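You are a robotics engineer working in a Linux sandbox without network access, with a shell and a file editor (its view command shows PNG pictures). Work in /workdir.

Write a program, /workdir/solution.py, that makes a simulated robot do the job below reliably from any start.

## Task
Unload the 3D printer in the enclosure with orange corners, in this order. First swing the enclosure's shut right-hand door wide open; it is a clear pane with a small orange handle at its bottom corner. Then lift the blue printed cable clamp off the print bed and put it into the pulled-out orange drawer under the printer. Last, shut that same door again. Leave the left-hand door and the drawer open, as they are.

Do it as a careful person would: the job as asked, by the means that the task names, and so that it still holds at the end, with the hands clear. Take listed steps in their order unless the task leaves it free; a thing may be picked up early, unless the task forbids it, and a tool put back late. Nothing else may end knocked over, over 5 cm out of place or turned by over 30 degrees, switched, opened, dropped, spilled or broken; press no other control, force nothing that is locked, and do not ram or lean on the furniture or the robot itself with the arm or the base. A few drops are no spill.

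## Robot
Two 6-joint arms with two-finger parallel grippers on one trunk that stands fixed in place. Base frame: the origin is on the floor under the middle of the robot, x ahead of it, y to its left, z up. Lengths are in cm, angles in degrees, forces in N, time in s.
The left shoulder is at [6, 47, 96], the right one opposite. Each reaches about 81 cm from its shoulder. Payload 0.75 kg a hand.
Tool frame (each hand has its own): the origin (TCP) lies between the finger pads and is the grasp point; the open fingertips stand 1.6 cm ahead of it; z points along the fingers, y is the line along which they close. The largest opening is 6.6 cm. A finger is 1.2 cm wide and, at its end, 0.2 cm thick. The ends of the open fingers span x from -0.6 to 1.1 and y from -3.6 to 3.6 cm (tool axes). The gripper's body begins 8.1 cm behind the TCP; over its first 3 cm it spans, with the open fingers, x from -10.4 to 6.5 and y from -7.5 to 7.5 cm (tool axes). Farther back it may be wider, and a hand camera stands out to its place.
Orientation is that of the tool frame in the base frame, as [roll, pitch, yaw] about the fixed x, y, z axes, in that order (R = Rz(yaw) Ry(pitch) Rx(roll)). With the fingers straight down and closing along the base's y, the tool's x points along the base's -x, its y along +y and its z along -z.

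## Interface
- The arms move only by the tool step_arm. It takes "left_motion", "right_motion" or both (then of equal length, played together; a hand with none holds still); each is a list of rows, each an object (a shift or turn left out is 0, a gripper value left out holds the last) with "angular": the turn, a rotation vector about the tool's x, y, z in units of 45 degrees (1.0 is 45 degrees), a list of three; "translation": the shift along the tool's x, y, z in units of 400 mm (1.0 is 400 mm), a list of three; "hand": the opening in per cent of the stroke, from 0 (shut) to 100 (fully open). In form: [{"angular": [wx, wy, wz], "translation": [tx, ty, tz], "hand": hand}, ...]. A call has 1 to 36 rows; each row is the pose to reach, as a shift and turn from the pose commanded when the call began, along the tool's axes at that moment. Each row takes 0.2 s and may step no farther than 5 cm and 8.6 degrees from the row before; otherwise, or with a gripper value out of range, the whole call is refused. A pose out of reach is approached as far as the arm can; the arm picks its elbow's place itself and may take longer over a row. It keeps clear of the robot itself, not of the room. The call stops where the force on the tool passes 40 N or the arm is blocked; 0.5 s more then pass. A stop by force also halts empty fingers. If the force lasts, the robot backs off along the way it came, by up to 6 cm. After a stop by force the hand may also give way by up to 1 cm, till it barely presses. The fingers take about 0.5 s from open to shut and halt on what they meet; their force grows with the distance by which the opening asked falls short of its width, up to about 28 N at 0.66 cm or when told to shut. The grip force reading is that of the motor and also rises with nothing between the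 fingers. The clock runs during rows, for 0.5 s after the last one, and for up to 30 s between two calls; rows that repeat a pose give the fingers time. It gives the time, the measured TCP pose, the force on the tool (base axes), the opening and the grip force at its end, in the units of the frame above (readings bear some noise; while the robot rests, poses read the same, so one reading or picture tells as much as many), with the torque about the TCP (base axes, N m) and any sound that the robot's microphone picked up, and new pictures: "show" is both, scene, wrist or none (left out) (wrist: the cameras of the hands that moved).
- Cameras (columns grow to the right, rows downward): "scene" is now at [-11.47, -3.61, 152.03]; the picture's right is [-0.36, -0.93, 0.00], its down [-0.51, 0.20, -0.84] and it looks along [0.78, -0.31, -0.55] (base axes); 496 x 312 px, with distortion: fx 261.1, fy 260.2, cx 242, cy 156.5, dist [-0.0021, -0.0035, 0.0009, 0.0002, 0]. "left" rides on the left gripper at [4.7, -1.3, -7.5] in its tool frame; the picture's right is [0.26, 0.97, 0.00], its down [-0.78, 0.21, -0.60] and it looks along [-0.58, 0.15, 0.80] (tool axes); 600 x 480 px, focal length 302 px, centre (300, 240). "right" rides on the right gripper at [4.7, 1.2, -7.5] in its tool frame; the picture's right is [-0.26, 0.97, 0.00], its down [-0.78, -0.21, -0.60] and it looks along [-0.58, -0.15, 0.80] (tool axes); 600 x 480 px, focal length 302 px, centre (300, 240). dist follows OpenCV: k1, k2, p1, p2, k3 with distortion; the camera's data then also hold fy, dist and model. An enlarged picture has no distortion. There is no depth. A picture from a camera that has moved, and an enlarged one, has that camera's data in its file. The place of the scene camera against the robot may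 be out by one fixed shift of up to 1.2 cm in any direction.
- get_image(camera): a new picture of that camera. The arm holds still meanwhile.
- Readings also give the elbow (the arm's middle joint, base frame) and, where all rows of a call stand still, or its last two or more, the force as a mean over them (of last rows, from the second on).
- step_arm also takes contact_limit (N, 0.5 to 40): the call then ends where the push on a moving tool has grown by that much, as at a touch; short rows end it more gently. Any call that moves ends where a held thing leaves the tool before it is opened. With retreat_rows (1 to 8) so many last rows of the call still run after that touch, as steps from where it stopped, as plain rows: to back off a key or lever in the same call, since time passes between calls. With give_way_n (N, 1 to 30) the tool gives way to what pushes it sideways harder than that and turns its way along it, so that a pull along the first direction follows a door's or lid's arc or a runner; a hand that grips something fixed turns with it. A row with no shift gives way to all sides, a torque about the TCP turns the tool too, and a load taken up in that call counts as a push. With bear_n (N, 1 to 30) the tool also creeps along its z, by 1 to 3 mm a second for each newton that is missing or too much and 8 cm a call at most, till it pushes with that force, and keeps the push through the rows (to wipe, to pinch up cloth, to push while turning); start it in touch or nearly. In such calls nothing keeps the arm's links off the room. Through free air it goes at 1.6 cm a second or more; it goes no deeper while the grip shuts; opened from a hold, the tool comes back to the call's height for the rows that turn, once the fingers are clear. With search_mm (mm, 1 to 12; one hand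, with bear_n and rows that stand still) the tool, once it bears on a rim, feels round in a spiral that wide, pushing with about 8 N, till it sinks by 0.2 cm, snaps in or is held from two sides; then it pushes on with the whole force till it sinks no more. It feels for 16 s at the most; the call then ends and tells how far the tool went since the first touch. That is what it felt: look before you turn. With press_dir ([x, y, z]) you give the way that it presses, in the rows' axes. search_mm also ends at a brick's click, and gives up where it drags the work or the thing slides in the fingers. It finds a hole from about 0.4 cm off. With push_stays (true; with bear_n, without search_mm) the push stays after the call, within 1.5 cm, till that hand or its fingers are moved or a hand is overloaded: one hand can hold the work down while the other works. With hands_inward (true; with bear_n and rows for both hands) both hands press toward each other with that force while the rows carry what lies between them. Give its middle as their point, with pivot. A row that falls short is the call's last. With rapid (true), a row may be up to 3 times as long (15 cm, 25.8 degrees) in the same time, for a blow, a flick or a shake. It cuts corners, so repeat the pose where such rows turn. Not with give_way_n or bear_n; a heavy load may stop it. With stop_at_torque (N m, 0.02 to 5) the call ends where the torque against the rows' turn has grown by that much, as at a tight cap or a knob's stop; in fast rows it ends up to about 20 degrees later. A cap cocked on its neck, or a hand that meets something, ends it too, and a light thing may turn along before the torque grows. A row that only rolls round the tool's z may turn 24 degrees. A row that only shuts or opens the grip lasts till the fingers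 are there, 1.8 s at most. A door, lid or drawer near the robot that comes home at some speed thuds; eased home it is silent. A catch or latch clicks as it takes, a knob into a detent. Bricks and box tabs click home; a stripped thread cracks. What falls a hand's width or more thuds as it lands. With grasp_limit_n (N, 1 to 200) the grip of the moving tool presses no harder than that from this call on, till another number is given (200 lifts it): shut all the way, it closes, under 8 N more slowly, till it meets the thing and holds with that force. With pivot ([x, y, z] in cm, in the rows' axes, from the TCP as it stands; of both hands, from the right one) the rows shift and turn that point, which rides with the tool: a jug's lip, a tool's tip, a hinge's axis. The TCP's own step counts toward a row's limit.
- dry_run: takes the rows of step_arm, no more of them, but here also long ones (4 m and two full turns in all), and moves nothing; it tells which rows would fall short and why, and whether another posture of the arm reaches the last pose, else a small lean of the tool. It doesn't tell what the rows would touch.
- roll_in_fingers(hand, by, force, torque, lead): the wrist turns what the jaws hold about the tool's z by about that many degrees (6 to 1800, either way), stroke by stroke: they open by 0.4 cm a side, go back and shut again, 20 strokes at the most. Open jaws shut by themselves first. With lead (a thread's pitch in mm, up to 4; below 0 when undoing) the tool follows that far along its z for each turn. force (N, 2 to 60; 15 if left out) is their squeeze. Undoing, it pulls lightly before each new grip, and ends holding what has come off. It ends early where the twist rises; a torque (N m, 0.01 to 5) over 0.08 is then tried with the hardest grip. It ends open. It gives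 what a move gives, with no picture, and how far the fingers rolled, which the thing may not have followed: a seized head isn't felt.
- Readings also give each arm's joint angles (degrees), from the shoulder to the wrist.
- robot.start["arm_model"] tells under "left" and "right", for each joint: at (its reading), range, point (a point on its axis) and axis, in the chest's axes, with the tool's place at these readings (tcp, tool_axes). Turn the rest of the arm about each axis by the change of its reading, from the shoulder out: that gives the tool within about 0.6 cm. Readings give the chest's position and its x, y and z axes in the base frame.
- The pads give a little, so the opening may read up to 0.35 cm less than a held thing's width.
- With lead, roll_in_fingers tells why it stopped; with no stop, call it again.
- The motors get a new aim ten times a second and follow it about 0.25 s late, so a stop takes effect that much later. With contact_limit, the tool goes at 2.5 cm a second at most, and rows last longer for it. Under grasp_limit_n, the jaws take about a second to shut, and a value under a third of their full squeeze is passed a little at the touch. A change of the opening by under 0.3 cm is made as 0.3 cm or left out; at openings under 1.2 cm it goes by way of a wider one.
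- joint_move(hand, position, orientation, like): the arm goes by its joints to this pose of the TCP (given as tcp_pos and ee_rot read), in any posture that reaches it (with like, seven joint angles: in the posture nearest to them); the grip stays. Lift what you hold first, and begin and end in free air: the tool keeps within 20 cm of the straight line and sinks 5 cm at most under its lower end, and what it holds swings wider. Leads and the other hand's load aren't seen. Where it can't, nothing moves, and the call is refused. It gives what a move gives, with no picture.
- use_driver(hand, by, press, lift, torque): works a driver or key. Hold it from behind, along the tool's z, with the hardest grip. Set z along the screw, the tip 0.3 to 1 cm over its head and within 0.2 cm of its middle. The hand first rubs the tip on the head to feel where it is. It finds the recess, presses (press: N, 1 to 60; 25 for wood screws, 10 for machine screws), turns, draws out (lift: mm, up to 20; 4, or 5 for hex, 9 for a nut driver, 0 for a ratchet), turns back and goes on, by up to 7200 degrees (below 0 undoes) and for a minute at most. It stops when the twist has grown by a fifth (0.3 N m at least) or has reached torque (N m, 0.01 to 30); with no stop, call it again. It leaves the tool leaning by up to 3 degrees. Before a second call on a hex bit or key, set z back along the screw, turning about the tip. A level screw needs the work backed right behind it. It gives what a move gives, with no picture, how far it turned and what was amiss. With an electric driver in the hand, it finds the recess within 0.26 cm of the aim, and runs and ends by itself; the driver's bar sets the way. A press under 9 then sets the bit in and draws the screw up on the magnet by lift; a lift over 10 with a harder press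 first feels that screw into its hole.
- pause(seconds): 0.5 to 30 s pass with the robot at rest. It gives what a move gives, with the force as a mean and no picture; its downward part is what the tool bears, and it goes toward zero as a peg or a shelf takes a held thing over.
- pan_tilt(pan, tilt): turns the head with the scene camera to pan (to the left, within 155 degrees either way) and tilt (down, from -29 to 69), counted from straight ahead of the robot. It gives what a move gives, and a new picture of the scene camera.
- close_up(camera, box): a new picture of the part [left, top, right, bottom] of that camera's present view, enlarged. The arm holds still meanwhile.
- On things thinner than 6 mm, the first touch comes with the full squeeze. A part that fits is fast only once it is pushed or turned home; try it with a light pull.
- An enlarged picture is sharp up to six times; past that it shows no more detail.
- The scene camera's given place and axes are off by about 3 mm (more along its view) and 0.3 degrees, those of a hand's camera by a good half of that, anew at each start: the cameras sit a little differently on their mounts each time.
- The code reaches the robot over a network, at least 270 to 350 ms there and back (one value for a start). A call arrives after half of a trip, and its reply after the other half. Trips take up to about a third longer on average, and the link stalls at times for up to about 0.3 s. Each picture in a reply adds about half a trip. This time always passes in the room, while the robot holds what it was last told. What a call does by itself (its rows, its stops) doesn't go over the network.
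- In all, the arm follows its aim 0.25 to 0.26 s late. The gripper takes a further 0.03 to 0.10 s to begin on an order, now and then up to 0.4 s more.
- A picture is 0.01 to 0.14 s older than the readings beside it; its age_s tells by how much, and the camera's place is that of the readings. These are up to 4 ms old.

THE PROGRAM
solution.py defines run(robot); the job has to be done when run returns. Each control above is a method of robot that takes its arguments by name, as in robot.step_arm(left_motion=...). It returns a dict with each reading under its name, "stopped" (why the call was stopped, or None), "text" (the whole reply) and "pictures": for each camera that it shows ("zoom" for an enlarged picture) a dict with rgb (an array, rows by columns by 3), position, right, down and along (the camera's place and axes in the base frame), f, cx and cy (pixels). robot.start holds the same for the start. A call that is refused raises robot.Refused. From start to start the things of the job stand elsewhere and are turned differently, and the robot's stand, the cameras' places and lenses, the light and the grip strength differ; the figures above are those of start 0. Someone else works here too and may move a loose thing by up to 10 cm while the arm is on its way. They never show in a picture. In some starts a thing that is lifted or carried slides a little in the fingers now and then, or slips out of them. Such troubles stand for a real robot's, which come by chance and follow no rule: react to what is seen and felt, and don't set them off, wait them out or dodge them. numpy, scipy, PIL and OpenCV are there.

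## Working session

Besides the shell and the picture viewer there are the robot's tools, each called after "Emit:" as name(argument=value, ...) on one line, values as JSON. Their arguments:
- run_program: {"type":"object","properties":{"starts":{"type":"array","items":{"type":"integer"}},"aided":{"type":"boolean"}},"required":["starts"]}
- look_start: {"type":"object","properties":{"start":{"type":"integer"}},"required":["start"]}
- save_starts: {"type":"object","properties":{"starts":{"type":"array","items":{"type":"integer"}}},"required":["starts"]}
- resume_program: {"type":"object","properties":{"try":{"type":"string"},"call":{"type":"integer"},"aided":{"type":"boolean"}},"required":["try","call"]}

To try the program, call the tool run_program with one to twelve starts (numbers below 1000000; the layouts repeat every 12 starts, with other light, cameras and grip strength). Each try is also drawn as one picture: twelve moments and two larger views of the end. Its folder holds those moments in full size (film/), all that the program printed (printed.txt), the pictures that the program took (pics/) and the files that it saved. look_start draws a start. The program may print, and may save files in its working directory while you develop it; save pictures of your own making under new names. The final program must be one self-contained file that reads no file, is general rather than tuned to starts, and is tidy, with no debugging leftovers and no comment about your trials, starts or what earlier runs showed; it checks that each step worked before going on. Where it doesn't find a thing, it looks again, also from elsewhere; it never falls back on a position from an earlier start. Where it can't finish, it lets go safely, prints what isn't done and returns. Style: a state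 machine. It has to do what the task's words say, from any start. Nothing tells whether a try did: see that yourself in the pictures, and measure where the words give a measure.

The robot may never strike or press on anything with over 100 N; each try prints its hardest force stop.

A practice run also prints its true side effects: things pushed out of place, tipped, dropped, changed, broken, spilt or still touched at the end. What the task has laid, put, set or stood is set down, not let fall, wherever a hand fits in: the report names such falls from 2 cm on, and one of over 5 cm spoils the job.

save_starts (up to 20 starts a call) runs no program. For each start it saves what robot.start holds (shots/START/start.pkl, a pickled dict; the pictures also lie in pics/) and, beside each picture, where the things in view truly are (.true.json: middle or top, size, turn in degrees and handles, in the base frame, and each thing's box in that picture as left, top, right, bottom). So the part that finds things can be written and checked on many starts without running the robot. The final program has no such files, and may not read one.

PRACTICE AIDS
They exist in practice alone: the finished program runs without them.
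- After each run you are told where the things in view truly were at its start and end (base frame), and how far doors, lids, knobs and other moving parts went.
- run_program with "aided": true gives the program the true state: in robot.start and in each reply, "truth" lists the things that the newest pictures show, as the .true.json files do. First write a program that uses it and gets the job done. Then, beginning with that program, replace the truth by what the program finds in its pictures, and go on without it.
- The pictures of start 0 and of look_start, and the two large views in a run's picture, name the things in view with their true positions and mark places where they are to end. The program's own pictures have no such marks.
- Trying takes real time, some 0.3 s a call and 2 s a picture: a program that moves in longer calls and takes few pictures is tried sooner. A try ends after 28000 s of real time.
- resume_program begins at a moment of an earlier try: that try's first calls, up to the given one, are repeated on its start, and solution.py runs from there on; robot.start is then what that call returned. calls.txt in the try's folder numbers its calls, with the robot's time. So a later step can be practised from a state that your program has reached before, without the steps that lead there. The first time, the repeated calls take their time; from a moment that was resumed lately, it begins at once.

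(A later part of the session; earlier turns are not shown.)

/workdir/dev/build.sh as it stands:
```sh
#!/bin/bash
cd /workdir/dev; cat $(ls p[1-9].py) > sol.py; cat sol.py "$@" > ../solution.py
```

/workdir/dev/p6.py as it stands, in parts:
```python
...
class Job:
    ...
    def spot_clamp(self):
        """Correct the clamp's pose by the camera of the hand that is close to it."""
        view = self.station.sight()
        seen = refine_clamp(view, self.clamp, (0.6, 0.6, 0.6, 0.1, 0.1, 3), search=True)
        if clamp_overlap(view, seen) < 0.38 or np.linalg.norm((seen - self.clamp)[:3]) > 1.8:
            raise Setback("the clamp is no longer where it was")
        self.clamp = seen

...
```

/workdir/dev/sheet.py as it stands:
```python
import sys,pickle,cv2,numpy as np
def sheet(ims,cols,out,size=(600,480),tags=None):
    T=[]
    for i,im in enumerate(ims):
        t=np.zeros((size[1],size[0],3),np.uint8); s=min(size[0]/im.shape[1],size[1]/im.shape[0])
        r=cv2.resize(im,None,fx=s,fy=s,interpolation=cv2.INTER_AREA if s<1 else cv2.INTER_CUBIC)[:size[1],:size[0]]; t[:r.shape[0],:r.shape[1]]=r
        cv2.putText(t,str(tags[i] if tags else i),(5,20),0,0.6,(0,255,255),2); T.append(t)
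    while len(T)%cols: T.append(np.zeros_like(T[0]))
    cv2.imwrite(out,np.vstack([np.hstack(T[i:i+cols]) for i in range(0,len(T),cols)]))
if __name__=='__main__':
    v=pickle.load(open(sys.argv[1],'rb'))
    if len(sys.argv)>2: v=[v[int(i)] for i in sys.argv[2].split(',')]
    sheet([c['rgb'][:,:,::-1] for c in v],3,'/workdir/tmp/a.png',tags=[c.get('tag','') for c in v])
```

```bash
cd /workdir/dev; sed -n 100,135p ../runs/030_start216/log.txt | cut -c1-190; python show.py 30:216 32,35
```

```text
  138   grasp right score -0.4 gap 1.8 skew 40 dip 28
  138   place [ -6.44  12.75  -9.9  -72.  ] score 2.4 gap 1.1 dip 52 tilt 32 cpu 0.7
  143   grip 5.0 -> 5.0 
  143   route 10 len 164 gap 3.0 cpu 0.5
  152   l p=[ 7.75 20.65 11.32] miss=[ 0.18  0.02 -0.87] e=48 up=1 trim=[-0.09  0.1   0.78] F=[-19.  20.  -1.] w=5.0 
  152   fit 30 [0. 0. 0. 0. 0. 0.] 0 0.0
  152   fit 31 [0. 0. 0. 0. 0. 0.] 0 0.0
  152   fit 32 [ 0.13  0.3   0.39 -0.    0.    0.49] 31 0.53
  152   clamp [ 12.52  19.04   6.5  162.24] -> [ 12.66  19.35   6.89 162.73] overlap 0.45 -> 0.66  TRUE clamp [12.5 19.   7.5] yaw -17 tilt 0 door 128.3
  154   l p=[ 8.87 20.39 10.42] miss=[-0.06 -0.12 -0.04] e=43 up=1 trim=[-0.02  0.19  0.86] F=[-21.  21.  -1.] w=5.0 
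  154   fit 33 [0. 0. 0. 0. 0. 0.] 0 0.0
  154   fit 34 [0. 0. 0. 0. 0. 0.] 0 0.0
  154   fit 35 [ 0.33  0.11 -0.05  0.    0.   -0.38] 28 0.46
  154   clamp [ 12.66  19.35   6.89 162.73] -> [ 12.99  19.46   6.84 162.36] overlap 0.40 -> 0.41  TRUE clamp [12.5 19.   7.5] yaw -17 tilt 0 door 128.3
  154 PRINT Setback in PICK_CLAMP: the clamp is no longer where it was
  154 == RECOVER  TRUE clamp [12.5 19.   7.5] yaw -17 tilt 0 door 128.3
  156   grip 6.5 -> 6.5 
  156   setting 36 127.38
  156   fit 37 [-0.    0.   -0.01  0.   -0.    0.5 ] 31 0.57
  156   door 127.9  TRUE clamp [12.5 19.   7.5] yaw -17 tilt 0 door 128.3
  156   route 9 len 182 gap 2.2 cpu 0.4
  167   l p=[-33.8   66.69  20.32] miss=[-0.12  0.06  0.96] e=113 up=0 trim=[ 0.1   0.14 -0.1 ] F=[ 8. -3.  9.] w=6.5 
  167   setting 38 127.37
  167   fit 39 [-0.    0.   -0.01 -0.   -0.    0.52] 30 0.56
  167   door 127.9  TRUE clamp [12.5 19.   7.5] yaw -17 tilt 0 door 128.3
  167 == FIND_CLAMP  TRUE clamp [12.5 19.   7.5] yaw -17 tilt 0 door 128.3
  167   sightings 40 [array([12.07, 19.18,  6.5 ])]
  167   fit 41 [ 0.45 -0.14  0.    0.    0.    2.32] 71 0.68
  167   clamp [ 12.07  19.18   6.5  160.  ] -> [ 12.52  19.04   6.5  162.32] overlap 0.77 -> 0.88  TRUE clamp [12.5 19.   7.5] yaw -17 tilt 0 door 128.3
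  167   setting 42 -12.94
  167 == PICK_CLAMP  TRUE clamp [12.5 19.   7.5] yaw -17 tilt 0 door 128.3
  167   grasp left score 0.1 gap 1.1 skew 0 dip 24
  167   grasp right score -0.3 gap 1.8 skew 40 dip 28
  167   place [ -6.44  12.75  -9.9  -64.  ] score 2.6 gap 1.0 dip 56 tilt 32 cpu 0.7
  173   grip 5.0 -> 5.0 
  173   route 7 len 163 gap 2.7 cpu 0.3
```

View /workdir/tmp/a.png

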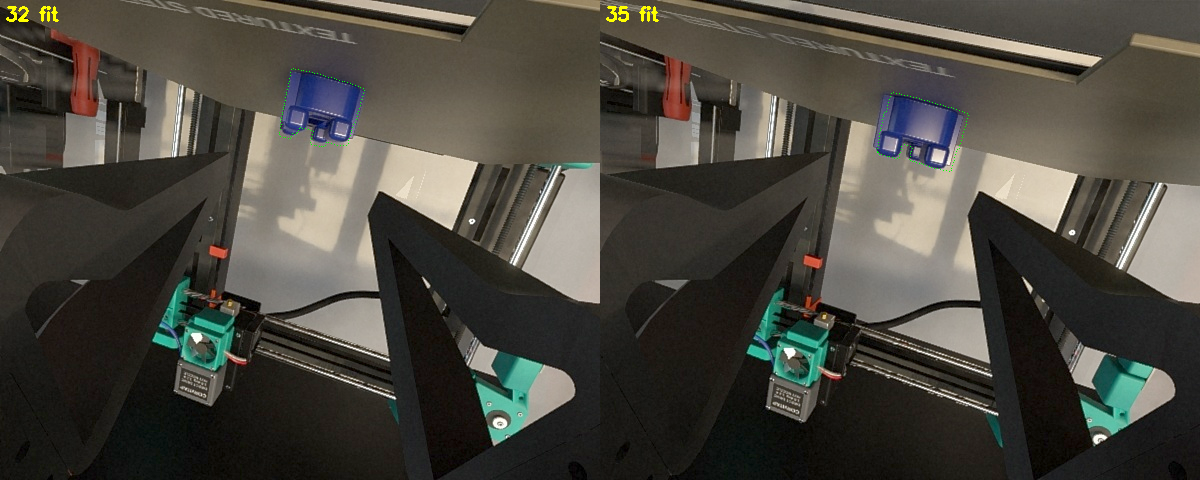

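```bash
cd /workdir/dev; sed -i 's/clamp_overlap(view, seen) < 0.38/clamp_overlap(view, seen) < 0.33/' p6.py; ./build.sh dbg.py
```

```text
(no output)
```

Emit:
run_program(starts=[211,212,223,224,235,236,218,228], aided=true)

```text
start 211: the program ran to its end; ended at 325 s after 107 calls; force stops 0; side effects: none; picture: runs/031_start211/film.png
truly, at the start (base frame, cm): orange enclosure right door middle [49.4, 1.1, 114.6], turned to 0.0 degrees (shut 0.0, open 130.0); blue cable clamp middle [60.2, 11.7, 100.5], turned 26.0 degrees; orange tool drawer middle [45.3, 2.6, 84.0], slid to 13.0 (shut 0.0, open 16.0); orange enclosure left door middle [39.1, 37.4, 114.6], turned to 105.0 degrees (shut 0.0, open 130.0); orange enclosure printer dial middle [52.7, 18.4, 96.9], turned to -50.0 degrees (shut -50.0, open 50.0); orange enclosure printer stop key middle [52.1, 6.2, 95.8], slid to -0.0 (shut 0.0, open 0.2); orange enclosure printer start key middle [53.6, 6.2, 97.4], slid to -0.0 (shut 0.0, open 0.2); black enclosure left door middle [44.3, -41.1, 123.0], turned to 99.0 degrees (shut 0.0, open 130.0); hex key middle [41.0, 2.8, 83.3], turned -86.0 degrees; orange enclosure power button middle [49.0, 37.7, 97.9], slid to -0.0 (shut 0.0, open 0.3); stubby screwdriver middle [47.5, 2.8, 84.7], turned -95.0 degrees; black enclosure power button middle [53.6, -40.0, 102.6], slid to -0.0 (shut 0.0, open 0.3); textured steel sheet middle [65.2, 9.9, 99.5], turned -90.0 degrees; orange enclosure print bed middle [66.0, 9.9, 98.9], slid to -15.0 (shut -15.0, open 5.0); pink nozzle label middle [56.4, -37.4, 136.6], turned -90.0 degrees
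truly, at the end (base frame, cm): orange enclosure right door middle [49.4, 1.1, 114.6], turned to 0.0 degrees (shut 0.0, open 130.0); blue cable clamp middle [42.8, 1.9, 84.3], turned 18.0 degrees; orange tool drawer middle [45.0, 2.6, 84.0], slid to 13.3 (shut 0.0, open 16.0); orange enclosure left door middle [39.1, 37.4, 114.6], turned to 105.0 degrees (shut 0.0, open 130.0); black enclosure left door middle [44.3, -41.1, 123.0], turned to 99.0 degrees (shut 0.0, open 130.0); orange enclosure power button middle [49.0, 37.7, 97.9], slid to -0.0 (shut 0.0, open 0.3); black enclosure power button middle [53.6, -40.0, 102.6], slid to -0.0 (shut 0.0, open 0.3); black enclosure printer dial middle [56.8, -59.8, 101.4], turned to -50.0 degrees (shut -50.0, open 50.0); pink nozzle label middle [56.4, -37.4, 136.6], turned -90.0 degrees
truly, parts that move: orange enclosure right door turns from 0 (shut) to 130 (open) degrees: 0 at the start, 0 to 125.3 on the way, 0 at the end; orange tool drawer slides from 0 (shut) to 160 (open) mm: 130 at the start, 130 to 133 on the way, 133 at the end; orange enclosure left door turns from 0 (shut) to 130 (open) degrees: 105 at the start, 105 to 105 on the way, 105 at the end; orange enclosure printer dial turns from -50 (shut) to 50 (open) degrees: -50 at the start, -50 to -50 on the way, -50 at the end; orange enclosure printer stop key slides from 0 (shut) to 2 (open) mm: -0 at the start, -0 to -0 on the way, -0 at the end; orange enclosure printer start key slides from 0 (shut) to 2 (open) mm: -0 at the start, -0 to -0 on the way, -0 at the end; black enclosure left door turns from 0 (shut) to 130 (open) degrees: 99 at the start, 99 to 99 on the way, 99 at the end; orange enclosure power button slides from 0 (shut) to 3 (open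) mm: -0 at the start, -0 to -0 on the way, -0 at the end
149 Setback in PICK_CLAMP: the fingers have missed the clamp
324 Done: the clamp is in the drawer and the door is shut.

start 212: the program ran to its end; ended at 304 s after 100 calls; force stops 0; side effects: none; picture: runs/031_start212/film.png
truly, at the start (base frame, cm): orange enclosure right door middle [44.4, -13.9, 114.6], turned to 0.0 degrees (shut 0.0, open 130.0); blue cable clamp middle [58.7, -0.5, 100.5], turned 58.0 degrees; orange tool drawer middle [40.3, -12.4, 84.0], slid to 13.0 (shut 0.0, open 16.0); orange enclosure left door middle [34.1, 22.4, 114.6], turned to 105.0 degrees (shut 0.0, open 130.0); black enclosure left door middle [39.3, -56.1, 123.0], turned to 99.0 degrees (shut 0.0, open 130.0); orange enclosure power button middle [44.0, 22.7, 97.9], slid to -0.0 (shut 0.0, open 0.3); black enclosure power button middle [48.6, -55.0, 102.6], slid to -0.0 (shut 0.0, open 0.3); pink nozzle label middle [51.4, -52.4, 136.6], turned -90.0 degrees; hex key middle [36.0, -12.2, 83.3], turned -86.0 degrees; stubby screwdriver middle [42.5, -12.2, 84.7], turned -95.0 degrees; orange enclosure printer dial middle [47.7, 3.4, 96.9], turned to -50.0 degrees (shut -50.0, open 50.0); textured steel sheet middle [60.2, -5.1, 99.5], turned -90.0 degrees; orange enclosure print bed middle [61.0, -5.1, 98.9], slid to -15.0 (shut -15.0, open 5.0); filament feed tube middle [70.3, -20.2, 129.8]
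truly, at the end (base frame, cm): orange enclosure right door middle [44.4, -13.9, 114.6], turned to -0.0 degrees (shut 0.0, open 130.0); blue cable clamp middle [38.0, -11.8, 84.0], turned 19.0 degrees; orange tool drawer middle [40.3, -12.4, 84.0], slid to 13.05 (shut 0.0, open 16.0); black enclosure left door middle [39.3, -56.1, 123.0], turned to 99.0 degrees (shut 0.0, open 130.0); orange enclosure left door middle [34.1, 22.4, 114.6], turned to 105.0 degrees (shut 0.0, open 130.0); black enclosure power button middle [48.6, -55.0, 102.6], slid to -0.0 (shut 0.0, open 0.3); orange enclosure power button middle [44.0, 22.7, 97.9], slid to -0.0 (shut 0.0, open 0.3); black enclosure printer dial middle [51.8, -74.8, 101.4], turned to -50.0 degrees (shut -50.0, open 50.0); print spatula middle [52.3, -51.1, 85.2], turned -90.0 degrees
truly, parts that move: orange enclosure right door turns from 0 (shut) to 130 (open) degrees: 0 at the start, 0 to 130 on the way, -0 at the end; orange tool drawer slides from 0 (shut) to 160 (open) mm: 130 at the start, 130 to 130.5 on the way, 130.5 at the end; orange enclosure left door turns from 0 (shut) to 130 (open) degrees: 105 at the start, 105 to 105 on the way, 105 at the end; black enclosure left door turns from 0 (shut) to 130 (open) degrees: 99 at the start, 99 to 99 on the way, 99 at the end; orange enclosure power button slides from 0 (shut) to 3 (open) mm: -0 at the start, -0 to -0 on the way, -0 at the end; black enclosure power button slides from 0 (shut) to 3 (open) mm: -0 at the start, -0 to -0 on the way, -0 at the end; orange enclosure printer dial turns from -50 (shut) to 50 (open) degrees: -50 at the start, -50 to -50 on the way, -50 at the end; orange enclosure print bed slides from -150 (shut) to 50 (open) mm: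 -150 at the start, -150 to -150 on the way, -150 at the end
303 Done: the clamp is in the drawer and the door is shut.

start 223: the program ran to its end; ended at 263 s after 84 calls; force stops 0; side effects: none; picture: runs/031_start223/film.png
truly, at the start (base frame, cm): orange enclosure right door middle [49.4, 1.1, 114.6], turned to 0.0 degrees (shut 0.0, open 130.0); blue cable clamp middle [60.2, 11.7, 100.5], turned 26.0 degrees; orange tool drawer middle [45.3, 2.6, 84.0], slid to 13.0 (shut 0.0, open 16.0); orange enclosure left door middle [39.1, 37.4, 114.6], turned to 105.0 degrees (shut 0.0, open 130.0); orange enclosure printer stop key middle [52.1, 6.2, 95.8], slid to -0.0 (shut 0.0, open 0.2); orange enclosure printer start key middle [53.6, 6.2, 97.4], slid to -0.0 (shut 0.0, open 0.2); orange enclosure printer dial middle [52.7, 18.4, 96.9], turned to -50.0 degrees (shut -50.0, open 50.0); black enclosure left door middle [44.3, -41.1, 123.0], turned to 99.0 degrees (shut 0.0, open 130.0); hex key middle [41.0, 2.8, 83.3], turned -86.0 degrees; stubby screwdriver middle [47.5, 2.8, 84.7], turned -95.0 degrees; orange enclosure power button middle [49.0, 37.7, 97.9], slid to -0.0 (shut 0.0, open 0.3); textured steel sheet middle [65.2, 9.9, 99.5], turned -90.0 degrees; orange enclosure print bed middle [66.0, 9.9, 98.9], slid to -15.0 (shut -15.0, open 5.0); pink nozzle label middle [56.4, -37.4, 136.6], turned -90.0 degrees
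truly, at the end (base frame, cm): orange enclosure right door middle [49.4, 1.1, 114.6], turned to -0.0 degrees (shut 0.0, open 130.0); blue cable clamp middle [43.2, 1.8, 84.3], turned 13.0 degrees; orange tool drawer middle [45.2, 2.6, 84.0], slid to 13.17 (shut 0.0, open 16.0); orange enclosure left door middle [39.1, 37.4, 114.6], turned to 105.0 degrees (shut 0.0, open 130.0); black enclosure left door middle [44.3, -41.1, 123.0], turned to 99.0 degrees (shut 0.0, open 130.0); orange enclosure power button middle [49.0, 37.7, 97.9], slid to -0.0 (shut 0.0, open 0.3); black enclosure power button middle [53.6, -40.0, 102.6], slid to -0.0 (shut 0.0, open 0.3); black enclosure printer dial middle [56.8, -59.8, 101.4], turned to -50.0 degrees (shut -50.0, open 50.0)
truly, parts that move: orange enclosure right door turns from 0 (shut) to 130 (open) degrees: 0 at the start, 0 to 126.6 on the way, -0 at the end; orange tool drawer slides from 0 (shut) to 160 (open) mm: 130 at the start, 130 to 131.7 on the way, 131.7 at the end; orange enclosure left door turns from 0 (shut) to 130 (open) degrees: 105 at the start, 105 to 105 on the way, 105 at the end; orange enclosure printer stop key slides from 0 (shut) to 2 (open) mm: -0 at the start, -0 to -0 on the way, -0 at the end; orange enclosure printer start key slides from 0 (shut) to 2 (open) mm: -0 at the start, -0 to -0 on the way, -0 at the end; orange enclosure printer dial turns from -50 (shut) to 50 (open) degrees: -50 at the start, -50 to -50 on the way, -50 at the end; black enclosure left door turns from 0 (shut) to 130 (open) degrees: 99 at the start, 99 to 99 on the way, 99 at the end; orange enclosure power button slides from 0 (shut) to 3 (open) mm: -0 at the start, -0 to -0 on the way, -0 at the end
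262 Done: the clamp is in the drawer and the door is shut.

start 224: the program ran to its end; ended at 260 s after 84 calls; force stops 0; side effects: none; picture: runs/031_start224/film.png
truly, at the start (base frame, cm): orange enclosure right door middle [44.4, -13.9, 114.6], turned to 0.0 degrees (shut 0.0, open 130.0); blue cable clamp middle [58.7, -0.5, 100.5], turned 58.0 degrees; orange tool drawer middle [40.3, -12.4, 84.0], slid to 13.0 (shut 0.0, open 16.0); orange enclosure left door middle [34.1, 22.4, 114.6], turned to 105.0 degrees (shut 0.0, open 130.0); orange enclosure power button middle [44.0, 22.7, 97.9], slid to -0.0 (shut 0.0, open 0.3); hex key middle [36.0, -12.2, 83.3], turned -86.0 degrees; black enclosure left door middle [39.3, -56.1, 123.0], turned to 99.0 degrees (shut 0.0, open 130.0); stubby screwdriver middle [42.5, -12.2, 84.7], turned -95.0 degrees; orange enclosure printer dial middle [47.7, 3.4, 96.9], turned to -50.0 degrees (shut -50.0, open 50.0); blue filament offcut middle [59.1, -22.0, 93.1], turned -106.0 degrees; black enclosure power button middle [48.6, -55.0, 102.6], slid to -0.0 (shut 0.0, open 0.3); textured steel sheet middle [60.2, -5.1, 99.5], turned -90.0 degrees; orange enclosure print bed middle [61.0, -5.1, 98.9], slid to -15.0 (shut -15.0, open 5.0); pink nozzle label middle [51.4, -52.4, 136.6], turned -90.0 degrees
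truly, at the end (base frame, cm): orange enclosure right door middle [44.4, -13.9, 114.6], turned to 0.0 degrees (shut 0.0, open 130.0); blue cable clamp middle [38.0, -11.3, 84.0], turned 18.0 degrees; orange tool drawer middle [40.3, -12.4, 84.0], slid to 13.0 (shut 0.0, open 16.0); black enclosure left door middle [39.3, -56.1, 123.0], turned to 99.0 degrees (shut 0.0, open 130.0); orange enclosure left door middle [34.1, 22.4, 114.6], turned to 105.0 degrees (shut 0.0, open 130.0); black enclosure power button middle [48.6, -55.0, 102.6], slid to -0.0 (shut 0.0, open 0.3); orange enclosure power button middle [44.0, 22.7, 97.9], slid to -0.0 (shut 0.0, open 0.3); print spatula middle [52.3, -51.1, 85.2], turned -90.0 degrees
truly, parts that move: orange enclosure right door turns from 0 (shut) to 130 (open) degrees: 0 at the start, 0 to 129.9 on the way, 0 at the end; orange tool drawer slides from 0 (shut) to 160 (open) mm: 130 at the start, 130 to 130 on the way, 130 at the end; orange enclosure left door turns from 0 (shut) to 130 (open) degrees: 105 at the start, 105 to 105 on the way, 105 at the end; orange enclosure power button slides from 0 (shut) to 3 (open) mm: -0 at the start, -0 to -0 on the way, -0 at the end; black enclosure left door turns from 0 (shut) to 130 (open) degrees: 99 at the start, 99 to 99 on the way, 99 at the end; orange enclosure printer dial turns from -50 (shut) to 50 (open) degrees: -50 at the start, -50 to -50 on the way, -50 at the end; black enclosure power button slides from 0 (shut) to 3 (open) mm: -0 at the start, -0 to -0 on the way, -0 at the end; orange enclosure print bed slides from -150 (shut) to 50 (open) mm: -150 at the start, -150 to -150 on the way, -150 at the end
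259 Done: the clamp is in the drawer and the door is shut.

start 235: the program ran to its end; ended at 258 s after 84 calls; force stops 0; side effects: none; picture: runs/031_start235/film.png
truly, at the start (base frame, cm): orange enclosure right door middle [49.4, 1.1, 114.6], turned to 0.0 degrees (shut 0.0, open 130.0); blue cable clamp middle [60.2, 11.7, 100.5], turned 26.0 degrees; orange tool drawer middle [45.3, 2.6, 84.0], slid to 13.0 (shut 0.0, open 16.0); orange enclosure left door middle [39.1, 37.4, 114.6], turned to 105.0 degrees (shut 0.0, open 130.0); orange enclosure printer dial middle [52.7, 18.4, 96.9], turned to -50.0 degrees (shut -50.0, open 50.0); orange enclosure printer stop key middle [52.1, 6.2, 95.8], slid to -0.0 (shut 0.0, open 0.2); orange enclosure printer start key middle [53.6, 6.2, 97.4], slid to -0.0 (shut 0.0, open 0.2); black enclosure left door middle [44.3, -41.1, 123.0], turned to 99.0 degrees (shut 0.0, open 130.0); hex key middle [41.0, 2.8, 83.3], turned -86.0 degrees; orange enclosure power button middle [49.0, 37.7, 97.9], slid to -0.0 (shut 0.0, open 0.3); stubby screwdriver middle [47.5, 2.8, 84.7], turned -95.0 degrees; black enclosure power button middle [53.6, -40.0, 102.6], slid to -0.0 (shut 0.0, open 0.3); textured steel sheet middle [65.2, 9.9, 99.5], turned -90.0 degrees; orange enclosure print bed middle [66.0, 9.9, 98.9], slid to -15.0 (shut -15.0, open 5.0); pink nozzle label middle [56.4, -37.4, 136.6], turned -90.0 degrees
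truly, at the end (base frame, cm): orange enclosure right door middle [49.4, 1.1, 114.6], turned to -0.0 degrees (shut 0.0, open 130.0); blue cable clamp middle [42.8, 1.8, 84.3], turned 9.0 degrees; orange tool drawer middle [45.1, 2.6, 84.0], slid to 13.26 (shut 0.0, open 16.0); orange enclosure left door middle [39.1, 37.4, 114.6], turned to 105.0 degrees (shut 0.0, open 130.0); black enclosure left door middle [44.3, -41.1, 123.0], turned to 99.0 degrees (shut 0.0, open 130.0); orange enclosure power button middle [49.0, 37.7, 97.9], slid to -0.0 (shut 0.0, open 0.3); black enclosure power button middle [53.6, -40.0, 102.6], slid to -0.0 (shut 0.0, open 0.3); black enclosure printer dial middle [56.8, -59.8, 101.4], turned to -50.0 degrees (shut -50.0, open 50.0); pink nozzle label middle [56.4, -37.4, 136.6], turned -90.0 degrees
truly, parts that move: orange enclosure right door turns from 0 (shut) to 130 (open) degrees: 0 at the start, 0 to 124.6 on the way, -0 at the end; orange tool drawer slides from 0 (shut) to 160 (open) mm: 130 at the start, 130 to 132.6 on the way, 132.6 at the end; orange enclosure left door turns from 0 (shut) to 130 (open) degrees: 105 at the start, 105 to 105 on the way, 105 at the end; orange enclosure printer dial turns from -50 (shut) to 50 (open) degrees: -50 at the start, -50 to -50 on the way, -50 at the end; orange enclosure printer stop key slides from 0 (shut) to 2 (open) mm: -0 at the start, -0 to -0 on the way, -0 at the end; orange enclosure printer start key slides from 0 (shut) to 2 (open) mm: -0 at the start, -0 to -0 on the way, -0 at the end; black enclosure left door turns from 0 (shut) to 130 (open) degrees: 99 at the start, 99 to 99 on the way, 99 at the end; orange enclosure power button slides from 0 (shut) to 3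 (open) mm: -0 at the start, -0 to -0 on the way, -0 at the end
257 Done: the clamp is in the drawer and the door is shut.

start 236: the program ran to its end; ended at 250 s after 79 calls; force stops 0; side effects: none; picture: runs/031_start236/film.png
truly, at the start (base frame, cm): orange enclosure right door middle [44.4, -13.9, 114.6], turned to 0.0 degrees (shut 0.0, open 130.0); blue cable clamp middle [58.7, -0.5, 100.5], turned 58.0 degrees; orange tool drawer middle [40.3, -12.4, 84.0], slid to 13.0 (shut 0.0, open 16.0); orange enclosure left door middle [34.1, 22.4, 114.6], turned to 105.0 degrees (shut 0.0, open 130.0); black enclosure left door middle [39.3, -56.1, 123.0], turned to 99.0 degrees (shut 0.0, open 130.0); orange enclosure power button middle [44.0, 22.7, 97.9], slid to -0.0 (shut 0.0, open 0.3); black enclosure power button middle [48.6, -55.0, 102.6], slid to -0.0 (shut 0.0, open 0.3); hex key middle [36.0, -12.2, 83.3], turned -86.0 degrees; pink nozzle label middle [51.4, -52.4, 136.6], turned -90.0 degrees; stubby screwdriver middle [42.5, -12.2, 84.7], turned -95.0 degrees; orange enclosure printer dial middle [47.7, 3.4, 96.9], turned to -50.0 degrees (shut -50.0, open 50.0); textured steel sheet middle [60.2, -5.1, 99.5], turned -90.0 degrees; orange enclosure print bed middle [61.0, -5.1, 98.9], slid to -15.0 (shut -15.0, open 5.0); filament feed tube middle [70.3, -20.2, 129.8]; orange enclosure print head middle [70.8, -12.8, 125.2], slid to 7.8 (shut -11.0, open 11.0)
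truly, at the end (base frame, cm): orange enclosure right door middle [44.4, -13.9, 114.6], turned to 0.0 degrees (shut 0.0, open 130.0); blue cable clamp middle [38.0, -11.3, 84.0], turned 18.0 degrees; orange tool drawer middle [40.3, -12.4, 84.0], slid to 13.0 (shut 0.0, open 16.0); black enclosure left door middle [39.3, -56.1, 123.0], turned to 99.0 degrees (shut 0.0, open 130.0); orange enclosure left door middle [34.1, 22.4, 114.6], turned to 105.0 degrees (shut 0.0, open 130.0); black enclosure power button middle [48.6, -55.0, 102.6], slid to -0.0 (shut 0.0, open 0.3); orange enclosure power button middle [44.0, 22.7, 97.9], slid to -0.0 (shut 0.0, open 0.3); pink nozzle label middle [51.4, -52.4, 136.6], turned -90.0 degrees; print spatula middle [52.3, -51.1, 85.2], turned -90.0 degrees
truly, parts that move: orange enclosure right door turns from 0 (shut) to 130 (open) degrees: 0 at the start, 0 to 130 on the way, 0 at the end; orange tool drawer slides from 0 (shut) to 160 (open) mm: 130 at the start, 130 to 130 on the way, 130 at the end; orange enclosure left door turns from 0 (shut) to 130 (open) degrees: 105 at the start, 105 to 105 on the way, 105 at the end; black enclosure left door turns from 0 (shut) to 130 (open) degrees: 99 at the start, 99 to 99 on the way, 99 at the end; orange enclosure power button slides from 0 (shut) to 3 (open) mm: -0 at the start, -0 to -0 on the way, -0 at the end; black enclosure power button slides from 0 (shut) to 3 (open) mm: -0 at the start, -0 to -0 on the way, -0 at the end; orange enclosure printer dial turns from -50 (shut) to 50 (open) degrees: -50 at the start, -50 to -50 on the way, -50 at the end; orange enclosure print bed slides from -150 (shut) to 50 (open) mm: -150 at the start, -150 to -150 on the way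, -150 at the end
249 Done: the clamp is in the drawer and the door is shut.

start 218: the program ran to its end; ended at 251 s after 89 calls; force stops 0; side effects: none; picture: runs/031_start218/film.png
truly, at the start (base frame, cm): orange enclosure right door middle [49.4, -8.9, 114.6], turned to 0.0 degrees (shut 0.0, open 130.0); blue cable clamp middle [58.0, 8.4, 100.5], turned -108.0 degrees; orange tool drawer middle [45.3, -7.4, 84.0], slid to 13.0 (shut 0.0, open 16.0); orange enclosure left door middle [39.1, 27.4, 114.6], turned to 105.0 degrees (shut 0.0, open 130.0); orange enclosure power button middle [49.0, 27.7, 97.9], slid to -0.0 (shut 0.0, open 0.3); orange enclosure printer stop key middle [52.1, -3.8, 95.8], slid to -0.0 (shut 0.0, open 0.2); orange enclosure printer start key middle [53.6, -3.8, 97.4], slid to -0.0 (shut 0.0, open 0.2); hex key middle [41.0, -7.2, 83.3], turned -86.0 degrees; stubby screwdriver middle [47.5, -7.2, 84.7], turned -95.0 degrees; orange enclosure printer dial middle [52.7, 8.4, 96.9], turned to -50.0 degrees (shut -50.0, open 50.0); black enclosure left door middle [44.3, -51.1, 123.0], turned to 99.0 degrees (shut 0.0, open 130.0)
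truly, at the end (base frame, cm): orange enclosure right door middle [49.4, -8.9, 114.6], turned to 0.0 degrees (shut 0.0, open 130.0); blue cable clamp middle [43.3, -7.4, 84.0], turned -163.0 degrees; orange tool drawer middle [45.1, -7.4, 84.0], slid to 13.24 (shut 0.0, open 16.0); black enclosure left door middle [44.3, -51.1, 123.0], turned to 99.0 degrees (shut 0.0, open 130.0); orange enclosure left door middle [39.1, 27.4, 114.6], turned to 105.0 degrees (shut 0.0, open 130.0); black enclosure power button middle [53.6, -50.0, 102.6], slid to -0.0 (shut 0.0, open 0.3); orange enclosure power button middle [49.0, 27.7, 97.9], slid to -0.0 (shut 0.0, open 0.3); pink nozzle label middle [56.4, -47.4, 136.6], turned -90.0 degrees; black enclosure printer dial middle [56.9, -69.8, 101.4], turned to -50.0 degrees (shut -50.0, open 50.0)
truly, parts that move: orange enclosure right door turns from 0 (shut) to 130 (open) degrees: 0 at the start, 0 to 127.1 on the way, 0 at the end; orange tool drawer slides from 0 (shut) to 160 (open) mm: 130 at the start, 130 to 132.4 on the way, 132.4 at the end; orange enclosure left door turns from 0 (shut) to 130 (open) degrees: 105 at the start, 105 to 105 on the way, 105 at the end; orange enclosure power button slides from 0 (shut) to 3 (open) mm: -0 at the start, -0 to -0 on the way, -0 at the end; orange enclosure printer stop key slides from 0 (shut) to 2 (open) mm: -0 at the start, -0 to -0 on the way, -0 at the end; orange enclosure printer start key slides from 0 (shut) to 2 (open) mm: -0 at the start, -0 to -0 on the way, -0 at the end; orange enclosure printer dial turns from -50 (shut) to 50 (open) degrees: -50 at the start, -50 to -50 on the way, -50 at the end; black enclosure left door turns from 0 (shut) to 130 (open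) degrees: 99 at the start, 99 to 99 on the way, 99 at the end
250 Done: the clamp is in the drawer and the door is shut.

start 228: the program ran to its end; ended at 244 s after 86 calls; force stops 0; side effects: none; picture: runs/031_start228/film.png
truly, at the start (base frame, cm): orange enclosure right door middle [54.4, -8.9, 114.6], turned to 0.0 degrees (shut 0.0, open 130.0); blue cable clamp middle [63.0, 4.1, 100.5], turned -105.0 degrees; orange tool drawer middle [50.3, -7.4, 84.0], slid to 13.0 (shut 0.0, open 16.0); orange enclosure left door middle [44.1, 27.4, 114.6], turned to 105.0 degrees (shut 0.0, open 130.0); orange enclosure printer dial middle [57.7, 8.4, 96.9], turned to -50.0 degrees (shut -50.0, open 50.0); orange enclosure printer stop key middle [57.1, -3.8, 95.8], slid to -0.0 (shut 0.0, open 0.2); orange enclosure power button middle [54.0, 27.7, 97.9], slid to -0.0 (shut 0.0, open 0.3); orange enclosure printer start key middle [58.6, -3.8, 97.4], slid to -0.0 (shut 0.0, open 0.2); hex key middle [46.0, -7.2, 83.3], turned -86.0 degrees; stubby screwdriver middle [52.5, -7.2, 84.7], turned -95.0 degrees; black enclosure left door middle [49.3, -51.1, 123.0], turned to 99.0 degrees (shut 0.0, open 130.0)
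truly, at the end (base frame, cm): orange enclosure right door middle [54.4, -8.9, 114.6], turned to -0.0 degrees (shut 0.0, open 130.0); blue cable clamp middle [47.9, -7.2, 84.0], turned -163.0 degrees; orange tool drawer middle [50.1, -7.4, 84.0], slid to 13.22 (shut 0.0, open 16.0); black enclosure left door middle [49.3, -51.1, 123.0], turned to 99.0 degrees (shut 0.0, open 130.0); orange enclosure left door middle [44.1, 27.4, 114.6], turned to 105.0 degrees (shut 0.0, open 130.0); black enclosure power button middle [58.6, -50.0, 102.6], slid to -0.0 (shut 0.0, open 0.3); orange enclosure power button middle [54.0, 27.7, 97.9], slid to -0.0 (shut 0.0, open 0.3)
truly, parts that move: orange enclosure right door turns from 0 (shut) to 130 (open) degrees: 0 at the start, 0 to 129.2 on the way, -0 at the end; orange tool drawer slides from 0 (shut) to 160 (open) mm: 130 at the start, 130 to 132.2 on the way, 132.2 at the end; orange enclosure left door turns from 0 (shut) to 130 (open) degrees: 105 at the start, 105 to 105 on the way, 105 at the end; orange enclosure printer dial turns from -50 (shut) to 50 (open) degrees: -50 at the start, -50 to -50 on the way, -50 at the end; orange enclosure printer stop key slides from 0 (shut) to 2 (open) mm: -0 at the start, -0 to -0 on the way, -0 at the end; orange enclosure power button slides from 0 (shut) to 3 (open) mm: -0 at the start, -0 to -0 on the way, -0 at the end; orange enclosure printer start key slides from 0 (shut) to 2 (open) mm: -0 at the start, -0 to -0 on the way, -0 at the end; black enclosure left door turns from 0 (shut) to 130 (open) degrees: 99 at the start, 99 to 99 on the way, 99 at the end
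243 Done: the clamp is in the drawer and the door is shut.
```

```bash
cd /workdir/dev; python grips.py '031*'; for s in 211 212 223 224 235 236 218 228; do echo "--- $s"; awk '/== PICK_CLAMP/{f=1} /== SWING_BACK/{f=0} f{print}' ../runs/031_start$s/log.txt | grep -E "grip|PICK|STOW|FIND| T|MOVED|STOP" | cut -c1-200; done
```

```text
031_start228  l skew    4 dip  40 w [2.43] yawerr   -4 tilt  0 zest 7.13 zmiss  0.11 Fz  -5 | ptilt 16 pmiss 0.98
031_start211  l skew  -16 dip  40 w [2.42] yawerr   -1 tilt  0 zest 6.77 zmiss -0.25 Fz  11 | ptilt 16 pmiss 0.34
031_start218  l skew   24 dip  28 w [2.39] yawerr   -3 tilt  0 zest 6.87 zmiss  0.11 Fz   3 | ptilt 28 pmiss 0.21
031_start212  r skew   28 dip  40 w [2.38] yawerr    1 tilt  0 zest 6.72 zmiss  0.34 Fz  -3 | ptilt 16 pmiss 0.27
031_start235  l skew   44 dip  56 w [2.5] yawerr   -9 tilt  0 zest 6.91 zmiss  0.02 Fz   8 | ptilt  0 pmiss -0.04
031_start223  l skew   48 dip  56 w [2.42] yawerr   -6 tilt  1 zest 6.71 zmiss  0.10 Fz  11 | ptilt  0 pmiss 0.15
031_start224  r skew   48 dip  40 w [2.24] yawerr   -2 tilt  0 zest 6.72 zmiss  0.26 Fz   0 | ptilt 16 pmiss 0.66
031_start236  r skew   48 dip  40 w [2.34] yawerr    0 tilt  0 zest 6.85 zmiss  0.21 Fz  -3 | ptilt 16 pmiss 0.45
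--- 211
  117 == PICK_CLAMP  TRUE clamp [10.8 21.3  7.5] yaw 116 tilt 0 door 125.3
  139   grip 6.6 -> 6.6 
  142   clamp [ 10.83  21.34   6.5  115.72] -> [ 11.03  21.88   6.57 115.59] overlap 0.64 -> 0.92  TRUE clamp [10.8 21.3  7.5] yaw 116 tilt 0 door 125.3
  145   clamp [ 11.03  21.88   6.57 115.59] -> [ 11.05  21.89   6.49 116.36] overlap 0.89 -> 0.91  TRUE clamp [10.8 21.3  7.5] yaw 116 tilt 0 door 125.3
  147   l p=[ 9.65 23.59  8.35] miss=[0.   0.09 0.08] e=62 up=1 trim=[-0.01 -0.03 -0.03] F=[ 4. -2.  9.] w=6.6 T
  149   grip 0 -> 0.0 
  149 PRINT Setback in PICK_CLAMP: the fingers have missed the clamp
  149 == RECOVER  TRUE clamp [19.1 22.8  7.5] yaw 192 tilt 0 door 125.3
  151   grip 1.5 -> 1.5 
  154   l p=[ 7.38 24.64 12.37] miss=[0.07 0.15 0.01] e=65 up=0 trim=[-0.01 -0.03 -0.03] F=[ 20. -14.   3.] w=1.5 T
  154   door 124.8  TRUE clamp [19.1 22.8  7.5] yaw 192 tilt 0 door 125.3
  168   door 124.8  TRUE clamp [19.1 22.8  7.5] yaw 192 tilt 0 door 125.3
  168 == FIND_CLAMP  TRUE clamp [19.1 22.8  7.5] yaw 192 tilt 0 door 125.3
  168   clamp [18.66 22.76  6.5  10.  ] -> [19.18 22.86  6.5  12.6 ] overlap 0.71 -> 0.81  TRUE clamp [19.1 22.8  7.5] yaw 192 tilt 0 door 125.3
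  168 == PICK_CLAMP  TRUE clamp [19.1 22.8  7.5] yaw 192 tilt 0 door 125.3
  175   grip 6.1 -> 6.03 
  191   clamp [19.18 22.86  6.5  12.6 ] -> [19.15 23.38  6.77 13.45] overlap 0.49 -> 0.75  TRUE clamp [19.1 22.8  7.5] yaw 192 tilt 0 door 125.3
  194   clamp [19.15 23.38  6.77 13.45] -> [19.01 23.35  6.77 13.17] overlap 0.73 -> 0.75  TRUE clamp [19.1 22.8  7.5] yaw 192 tilt 0 door 125.3
  196   l p=[16.47 23.02  8.24] miss=[ 0.01 -0.04 -0.25] e=39 up=1 trim=[-0.08 -0.04  0.11] F=[ 14. -11.  11.] w=6.03 T
  198   grip 0 -> 2.42 
  200 == STOW_CLAMP  TRUE clamp [17.  22.  12.6] yaw 175 tilt 0 door 125.3
  212   l p=[-7.17 14.87 -7.41] miss=[-0.02 -0.16  0.34] e=92 up=1 trim=[-0.12  0.02 -0.22] F=[ 2. -3.  8.] w=2.38 T MOVED hex key [41.   2.8 83.3] -> [41.2  2.6 83.3]
  215   grip 3.4 -> 3.36  MOVED orange tool drawer 13.0 -> 13.3 MOVED hex key [41.2  2.6 83.3] -> [41.   2.6 83.3] MOVED stubby screwdriver [47.5  2.8 84.7] -> [46.6  2.8 84.7]
  218 == FIND_CLAMP  TRUE clamp [-6.6 11.5 -8.7] yaw 108 tilt 5 door 125.3
  231   clamp [ -6.59  11.53  -9.9  110.  ] -> [ -6.65  11.51  -9.9  110.47] overlap 0.78 -> 0.78  TRUE clamp [-6.6 11.5 -8.7] yaw 108 tilt 5 door 125.3
--- 212
  116 == PICK_CLAMP  TRUE clamp [14.3 24.1  7.5] yaw 148 tilt 0 door 129.5
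  116   grip 6.6 -> 6.6 
  136   clamp [ 14.36  24.2    6.5  147.52] -> [ 14.27  24.46   6.61 146.94] overlap 0.73 -> 0.85  TRUE clamp [14.3 24.1  7.5] yaw 148 tilt 0 door 129.5
  138   clamp [ 14.27  24.46   6.61 146.94] -> [ 14.27  24.45   6.64 146.78] overlap 0.87 -> 0.87  TRUE clamp [14.3 24.1  7.5] yaw 148 tilt 0 door 129.5
  141   r p=[12.13 25.09  8.64] miss=[-0.03  0.04  0.28] e=34 up=1 trim=[-0.06 -0.07  0.23] F=[-11. -12.  -0.] w=6.6 T
  143   grip 0 -> 2.74 
  145   grip 6.6 -> 6.6 
  147 == FIND_CLAMP  TRUE clamp [15.9 24.9  7.5] yaw 176 tilt 0 door 129.5
  159   clamp [15.42 25.16  6.5   0.  ] -> [15.94 25.07  6.5  -4.5 ] overlap 0.68 -> 0.84  TRUE clamp [15.9 24.9  7.5] yaw 176 tilt 0 door 129.5
  159 == PICK_CLAMP  TRUE clamp [15.9 24.9  7.5] yaw 176 tilt 0 door 129.5
  159   grip 6.6 -> 6.6 
  184   clamp [15.94 25.07  6.5  -4.5 ] -> [15.73 25.32  6.69 -4.57] overlap 0.61 -> 0.74  TRUE clamp [15.9 24.9  7.5] yaw 176 tilt 0 door 129.5
  191   clamp [15.73 25.32  6.69 -4.57] -> [15.75 25.28  6.72 -4.69] overlap 0.72 -> 0.71  TRUE clamp [15.9 24.9  7.5] yaw 176 tilt 0 door 129.5
  194   r p=[13.41 25.09  8.79] miss=[0.11 0.1  0.34] e=36 up=1 trim=[-0.03 -0.14  0.48] F=[-20. -21.  -3.] w=6.6 T
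  195   grip 0 -> 2.38 
  198 == STOW_CLAMP  TRUE clamp [13.7 24.6 12. ] yaw 205 tilt 0 door 129.5
  211   r p=[-7.   14.34 -7.49] miss=[0.1  0.06 0.27] e=58 up=1 trim=[-0.07 -0.16  0.09] F=[-10. -16.   5.] w=2.38 T
  213   grip 3.4 -> 3.36  MOVED orange tool drawer 13.0 -> 13.05
  215 == FIND_CLAMP  TRUE clamp [-6.4 12.8 -9. ] yaw 109 tilt 0 door 129.5
  224   clamp [ -6.53  12.71  -9.9  110.  ] -> [ -6.68  12.77  -9.9  109.43] overlap 0.76 -> 0.76  TRUE clamp [-6.4 12.8 -9. ] yaw 109 tilt 0 door 129.5
--- 223
  120 == PICK_CLAMP  TRUE clamp [10.8 21.3  7.5] yaw 116 tilt 0 door 126.6
  140   grip 6.6 -> 6.6 
  144   clamp [ 10.84  21.27   6.5  116.43] -> [ 10.99  21.32   6.71 115.77] overlap 0.80 -> 0.93  TRUE clamp [10.8 21.3  7.5] yaw 116 tilt 0 door 126.6
  146   clamp [ 10.99  21.32   6.71 115.77] -> [ 11.04  21.38   6.71 116.02] overlap 0.90 -> 0.91  TRUE clamp [10.8 21.3  7.5] yaw 116 tilt 0 door 126.6
  148   l p=[ 9.77 22.81  8.6 ] miss=[ 0.02 -0.1   0.1 ] e=52 up=1 trim=[ 0.11 -0.1   0.04] F=[ 6. -7. 11.] w=6.58 T
  150   grip 0 -> 2.42 
  152 == STOW_CLAMP  TRUE clamp [11.7 22.  12.7] yaw 158 tilt 1 door 126.6
  163   l p=[-6.96 15.   -7.6 ] miss=[ 0.03 -0.03  0.15] e=93 up=1 trim=[ 0.09  0.14 -0.18] F=[1. 1. 6.] w=2.42 T
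  165   grip 3.4 -> 3.43  MOVED orange tool drawer 13.0 -> 13.17
  168 == FIND_CLAMP  TRUE clamp [-6.2 11.4 -8.7] yaw 103 tilt 5 door 126.6
  184   clamp [ -6.26  11.38  -9.9  100.  ] -> [ -6.22  11.38  -9.9  104.75] overlap 0.76 -> 0.79  TRUE clamp [-6.2 11.4 -8.7] yaw 103 tilt 5 door 126.6
--- 224
  116 == PICK_CLAMP  TRUE clamp [14.3 24.1  7.5] yaw 148 tilt 0 door 128.6
  116   grip 6.6 -> 6.56 
  137   clamp [ 14.4   24.12   6.5  146.83] -> [ 14.44  24.28   6.67 146.51] overlap 0.76 -> 0.85  TRUE clamp [14.3 24.1  7.5] yaw 148 tilt 0 door 128.6
  140   clamp [ 14.44  24.28   6.67 146.51] -> [ 14.49  24.27   6.72 146.44] overlap 0.87 -> 0.87  TRUE clamp [14.3 24.1  7.5] yaw 148 tilt 0 door 128.6
  142   r p=[12.39 24.91  8.7 ] miss=[0.01 0.03 0.26] e=30 up=1 trim=[-0.07 -0.09  0.1 ] F=[-9. -9.  0.] w=6.56 T
  144   grip 0 -> 2.24 
  147 == STOW_CLAMP  TRUE clamp [12.5 24.8 12.2] yaw 194 tilt 0 door 128.6
  159   r p=[-6.97 14.26 -7.1 ] miss=[ 0.1  -0.02  0.66] e=58 up=1 trim=[ 0.1  -0.17  0.1 ] F=[-10. -16.  10.] w=2.24 T
  162   grip 3.2 -> 3.23 
  164 == FIND_CLAMP  TRUE clamp [-6.4 13.3 -9. ] yaw 108 tilt 0 door 128.6
  174   clamp [ -6.6   13.28  -9.9  110.  ] -> [ -6.66  13.25  -9.9  107.76] overlap 0.82 -> 0.83  TRUE clamp [-6.4 13.3 -9. ] yaw 108 tilt 0 door 128.6
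--- 235
  121 == PICK_CLAMP  TRUE clamp [10.8 21.3  7.5] yaw 116 tilt 0 door 124.6
  137   grip 6.6 -> 6.59 
  141   clamp [ 10.87  21.34   6.5  115.35] -> [ 11.12  21.69   6.9  114.66] overlap 0.61 -> 0.93  TRUE clamp [10.8 21.3  7.5] yaw 116 tilt 0 door 124.6
  143   clamp [ 11.12  21.69   6.9  114.66] -> [ 11.11  21.78   6.91 115.77] overlap 0.90 -> 0.92  TRUE clamp [10.8 21.3  7.5] yaw 116 tilt 0 door 124.6
  145   l p=[ 9.9  23.4   8.72] miss=[0.1  0.03 0.02] e=51 up=1 trim=[ 0.08 -0.02  0.03] F=[ 3. -1.  8.] w=6.59 T
  147   grip 0 -> 2.5 
  149 == STOW_CLAMP  TRUE clamp [11.3 22.1 12.9] yaw 151 tilt 0 door 124.6
  159   l p=[-7.27 14.97 -7.8 ] miss=[-0.12 -0.06 -0.04] e=93 up=1 trim=[-0.03 -0.01 -0.19] F=[ 3. -1.  6.] w=2.5 T
  161   grip 3.5 -> 3.44  MOVED orange tool drawer 13.0 -> 13.26 MOVED hex key [41.   2.8 83.3] -> [40.8  2.8 83.3] MOVED stubby screwdriver [47.5  2.8 84.7] -> [46.6  2.8 84.7]
  164 == FIND_CLAMP  TRUE clamp [-6.6 11.4 -8.7] yaw 99 tilt 4 door 124.6
  184   clamp [ -6.48  11.53  -9.9  100.  ] -> [ -6.7   11.45  -9.9  102.81] overlap 0.74 -> 0.75  TRUE clamp [-6.6 11.4 -8.7] yaw 99 tilt 4 door 124.6
--- 236
  113 == PICK_CLAMP  TRUE clamp [14.3 24.1  7.5] yaw 148 tilt 0 door 128.7
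  113   grip 6.6 -> 6.58 
  131   clamp [ 14.32  24.18   6.5  147.42] -> [ 14.23  24.35   6.8  147.46] overlap 0.72 -> 0.86  TRUE clamp [14.3 24.1  7.5] yaw 148 tilt 0 door 128.7
  133   clamp [ 14.23  24.35   6.8  147.46] -> [ 14.24  24.34   6.85 146.69] overlap 0.89 -> 0.88  TRUE clamp [14.3 24.1  7.5] yaw 148 tilt 0 door 128.7
  136   r p=[12.27 25.07  8.78] miss=[0.14 0.13 0.21] e=32 up=1 trim=[-0.09 -0.01  0.07] F=[-16. -20.  -3.] w=6.58 T
  138   grip 0 -> 2.34 
  140 == STOW_CLAMP  TRUE clamp [12.5 24.9 12.4] yaw 196 tilt 0 door 128.7
  152   r p=[-7.08 14.57 -7.31] miss=[0.03 0.29 0.45] e=57 up=1 trim=[-0.07 -0.02  0.09] F=[-6. -9.  6.] w=2.31 T
  154   grip 3.3 -> 3.31 
  157 == FIND_CLAMP  TRUE clamp [-6.4 13.3 -9. ] yaw 108 tilt 0 door 128.7
  172   clamp [ -6.61  13.29  -9.9  110.  ] -> [ -6.62  13.21  -9.9  108.12] overlap 0.77 -> 0.78  TRUE clamp [-6.4 13.3 -9. ] yaw 108 tilt 0 door 128.7
--- 218
  112 == PICK_CLAMP  TRUE clamp [ 8.6 28.   7.5] yaw -18 tilt 0 door 127.1
  126   grip 6.6 -> 6.6 
  129   clamp [  8.55  28.09   6.5  161.29] -> [  8.76  27.86   6.95 161.55] overlap 0.62 -> 0.80  TRUE clamp [ 8.6 28.   7.5] yaw -18 tilt 0 door 127.1
  136   clamp [  8.76  27.86   6.95 161.55] -> [  8.92  27.84   6.87 161.35] overlap 0.77 -> 0.80  TRUE clamp [ 8.6 28.   7.5] yaw -18 tilt 0 door 127.1
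  138   l p=[ 6.27 28.19  8.56] miss=[-0.03 -0.02  0.11] e=64 up=1 trim=[-0.13 -0.06  0.58] F=[-10.  12.   3.] w=6.6 T
  140   grip 0 -> 2.39 
  142 == STOW_CLAMP  TRUE clamp [ 7.2 28.1 11.8] yaw 3 tilt 0 door 127.1
  164   l p=[-6.93 14.83 -7.55] miss=[ 0.16 -0.2   0.21] e=67 up=1 trim=[-0.22 -0.23  0.26] F=[ 4. -4.  9.] w=2.37 T
  165   grip 3.4 -> 3.33  MOVED orange tool drawer 13.0 -> 13.24 MOVED hex key [41.  -7.2 83.3] -> [40.8 -7.2 83.3] MOVED stubby screwdriver [47.5 -7.2 84.7] -> [47.3 -7.2 84.7]
  168 == FIND_CLAMP  TRUE clamp [-6.1 12.2 -9. ] yaw -73 tilt 0 door 127.1
  178   clamp [ -6.27  12.17  -9.9  110.  ] -> [ -6.34  12.19  -9.9  107.  ] overlap 0.78 -> 0.78  TRUE clamp [-6.1 12.2 -9. ] yaw -73 tilt 0 door 127.1
--- 228
  113 == PICK_CLAMP  TRUE clamp [ 8.6 23.7  7.5] yaw -15 tilt 0 door 128.4
  128   grip 5.3 -> 5.31 
  130   clamp [  8.57  23.77   6.5  164.01] -> [  8.86  23.56   7.07 162.96] overlap 0.57 -> 0.71  TRUE clamp [ 8.6 23.7  7.5] yaw -15 tilt 0 door 128.4
  133   clamp [  8.86  23.56   7.07 162.96] -> [  8.85  23.61   7.13 163.19] overlap 0.70 -> 0.70  TRUE clamp [ 8.6 23.7  7.5] yaw -15 tilt 0 door 128.4
  136   l p=[ 6.46 24.34  8.97] miss=[0.14 0.05 0.11] e=38 up=1 trim=[0.13 0.1  0.04] F=[-24.  22.  -5.] w=5.31 T
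  138   grip 0 -> 2.43 
  140 == STOW_CLAMP  TRUE clamp [ 6.6 24.3 12. ] yaw -15 tilt 0 door 128.4
  157   l p=[-6.78 14.63 -6.77] miss=[ 0.33 -0.4   0.98] e=57 up=1 trim=[ 0.02  0.04 -0.11] F=[ 16. -17.  13.] w=2.4 T
  158   grip 3.4 -> 3.36  MOVED orange tool drawer 13.0 -> 13.22 MOVED hex key [46.  -7.2 83.3] -> [45.8 -7.2 83.3] MOVED stubby screwdriver [52.5 -7.2 84.7] -> [52.3 -7.2 84.7]
  161 == FIND_CLAMP  TRUE clamp [-6.5 12.4 -9. ] yaw -73 tilt 0 door 128.4
  172   clamp [ -6.64  12.28  -9.9  110.  ] -> [ -6.76  12.3   -9.9  106.24] overlap 0.78 -> 0.79  TRUE clamp [-6.5 12.4 -9. ] yaw -73 tilt 0 door 128.4
```

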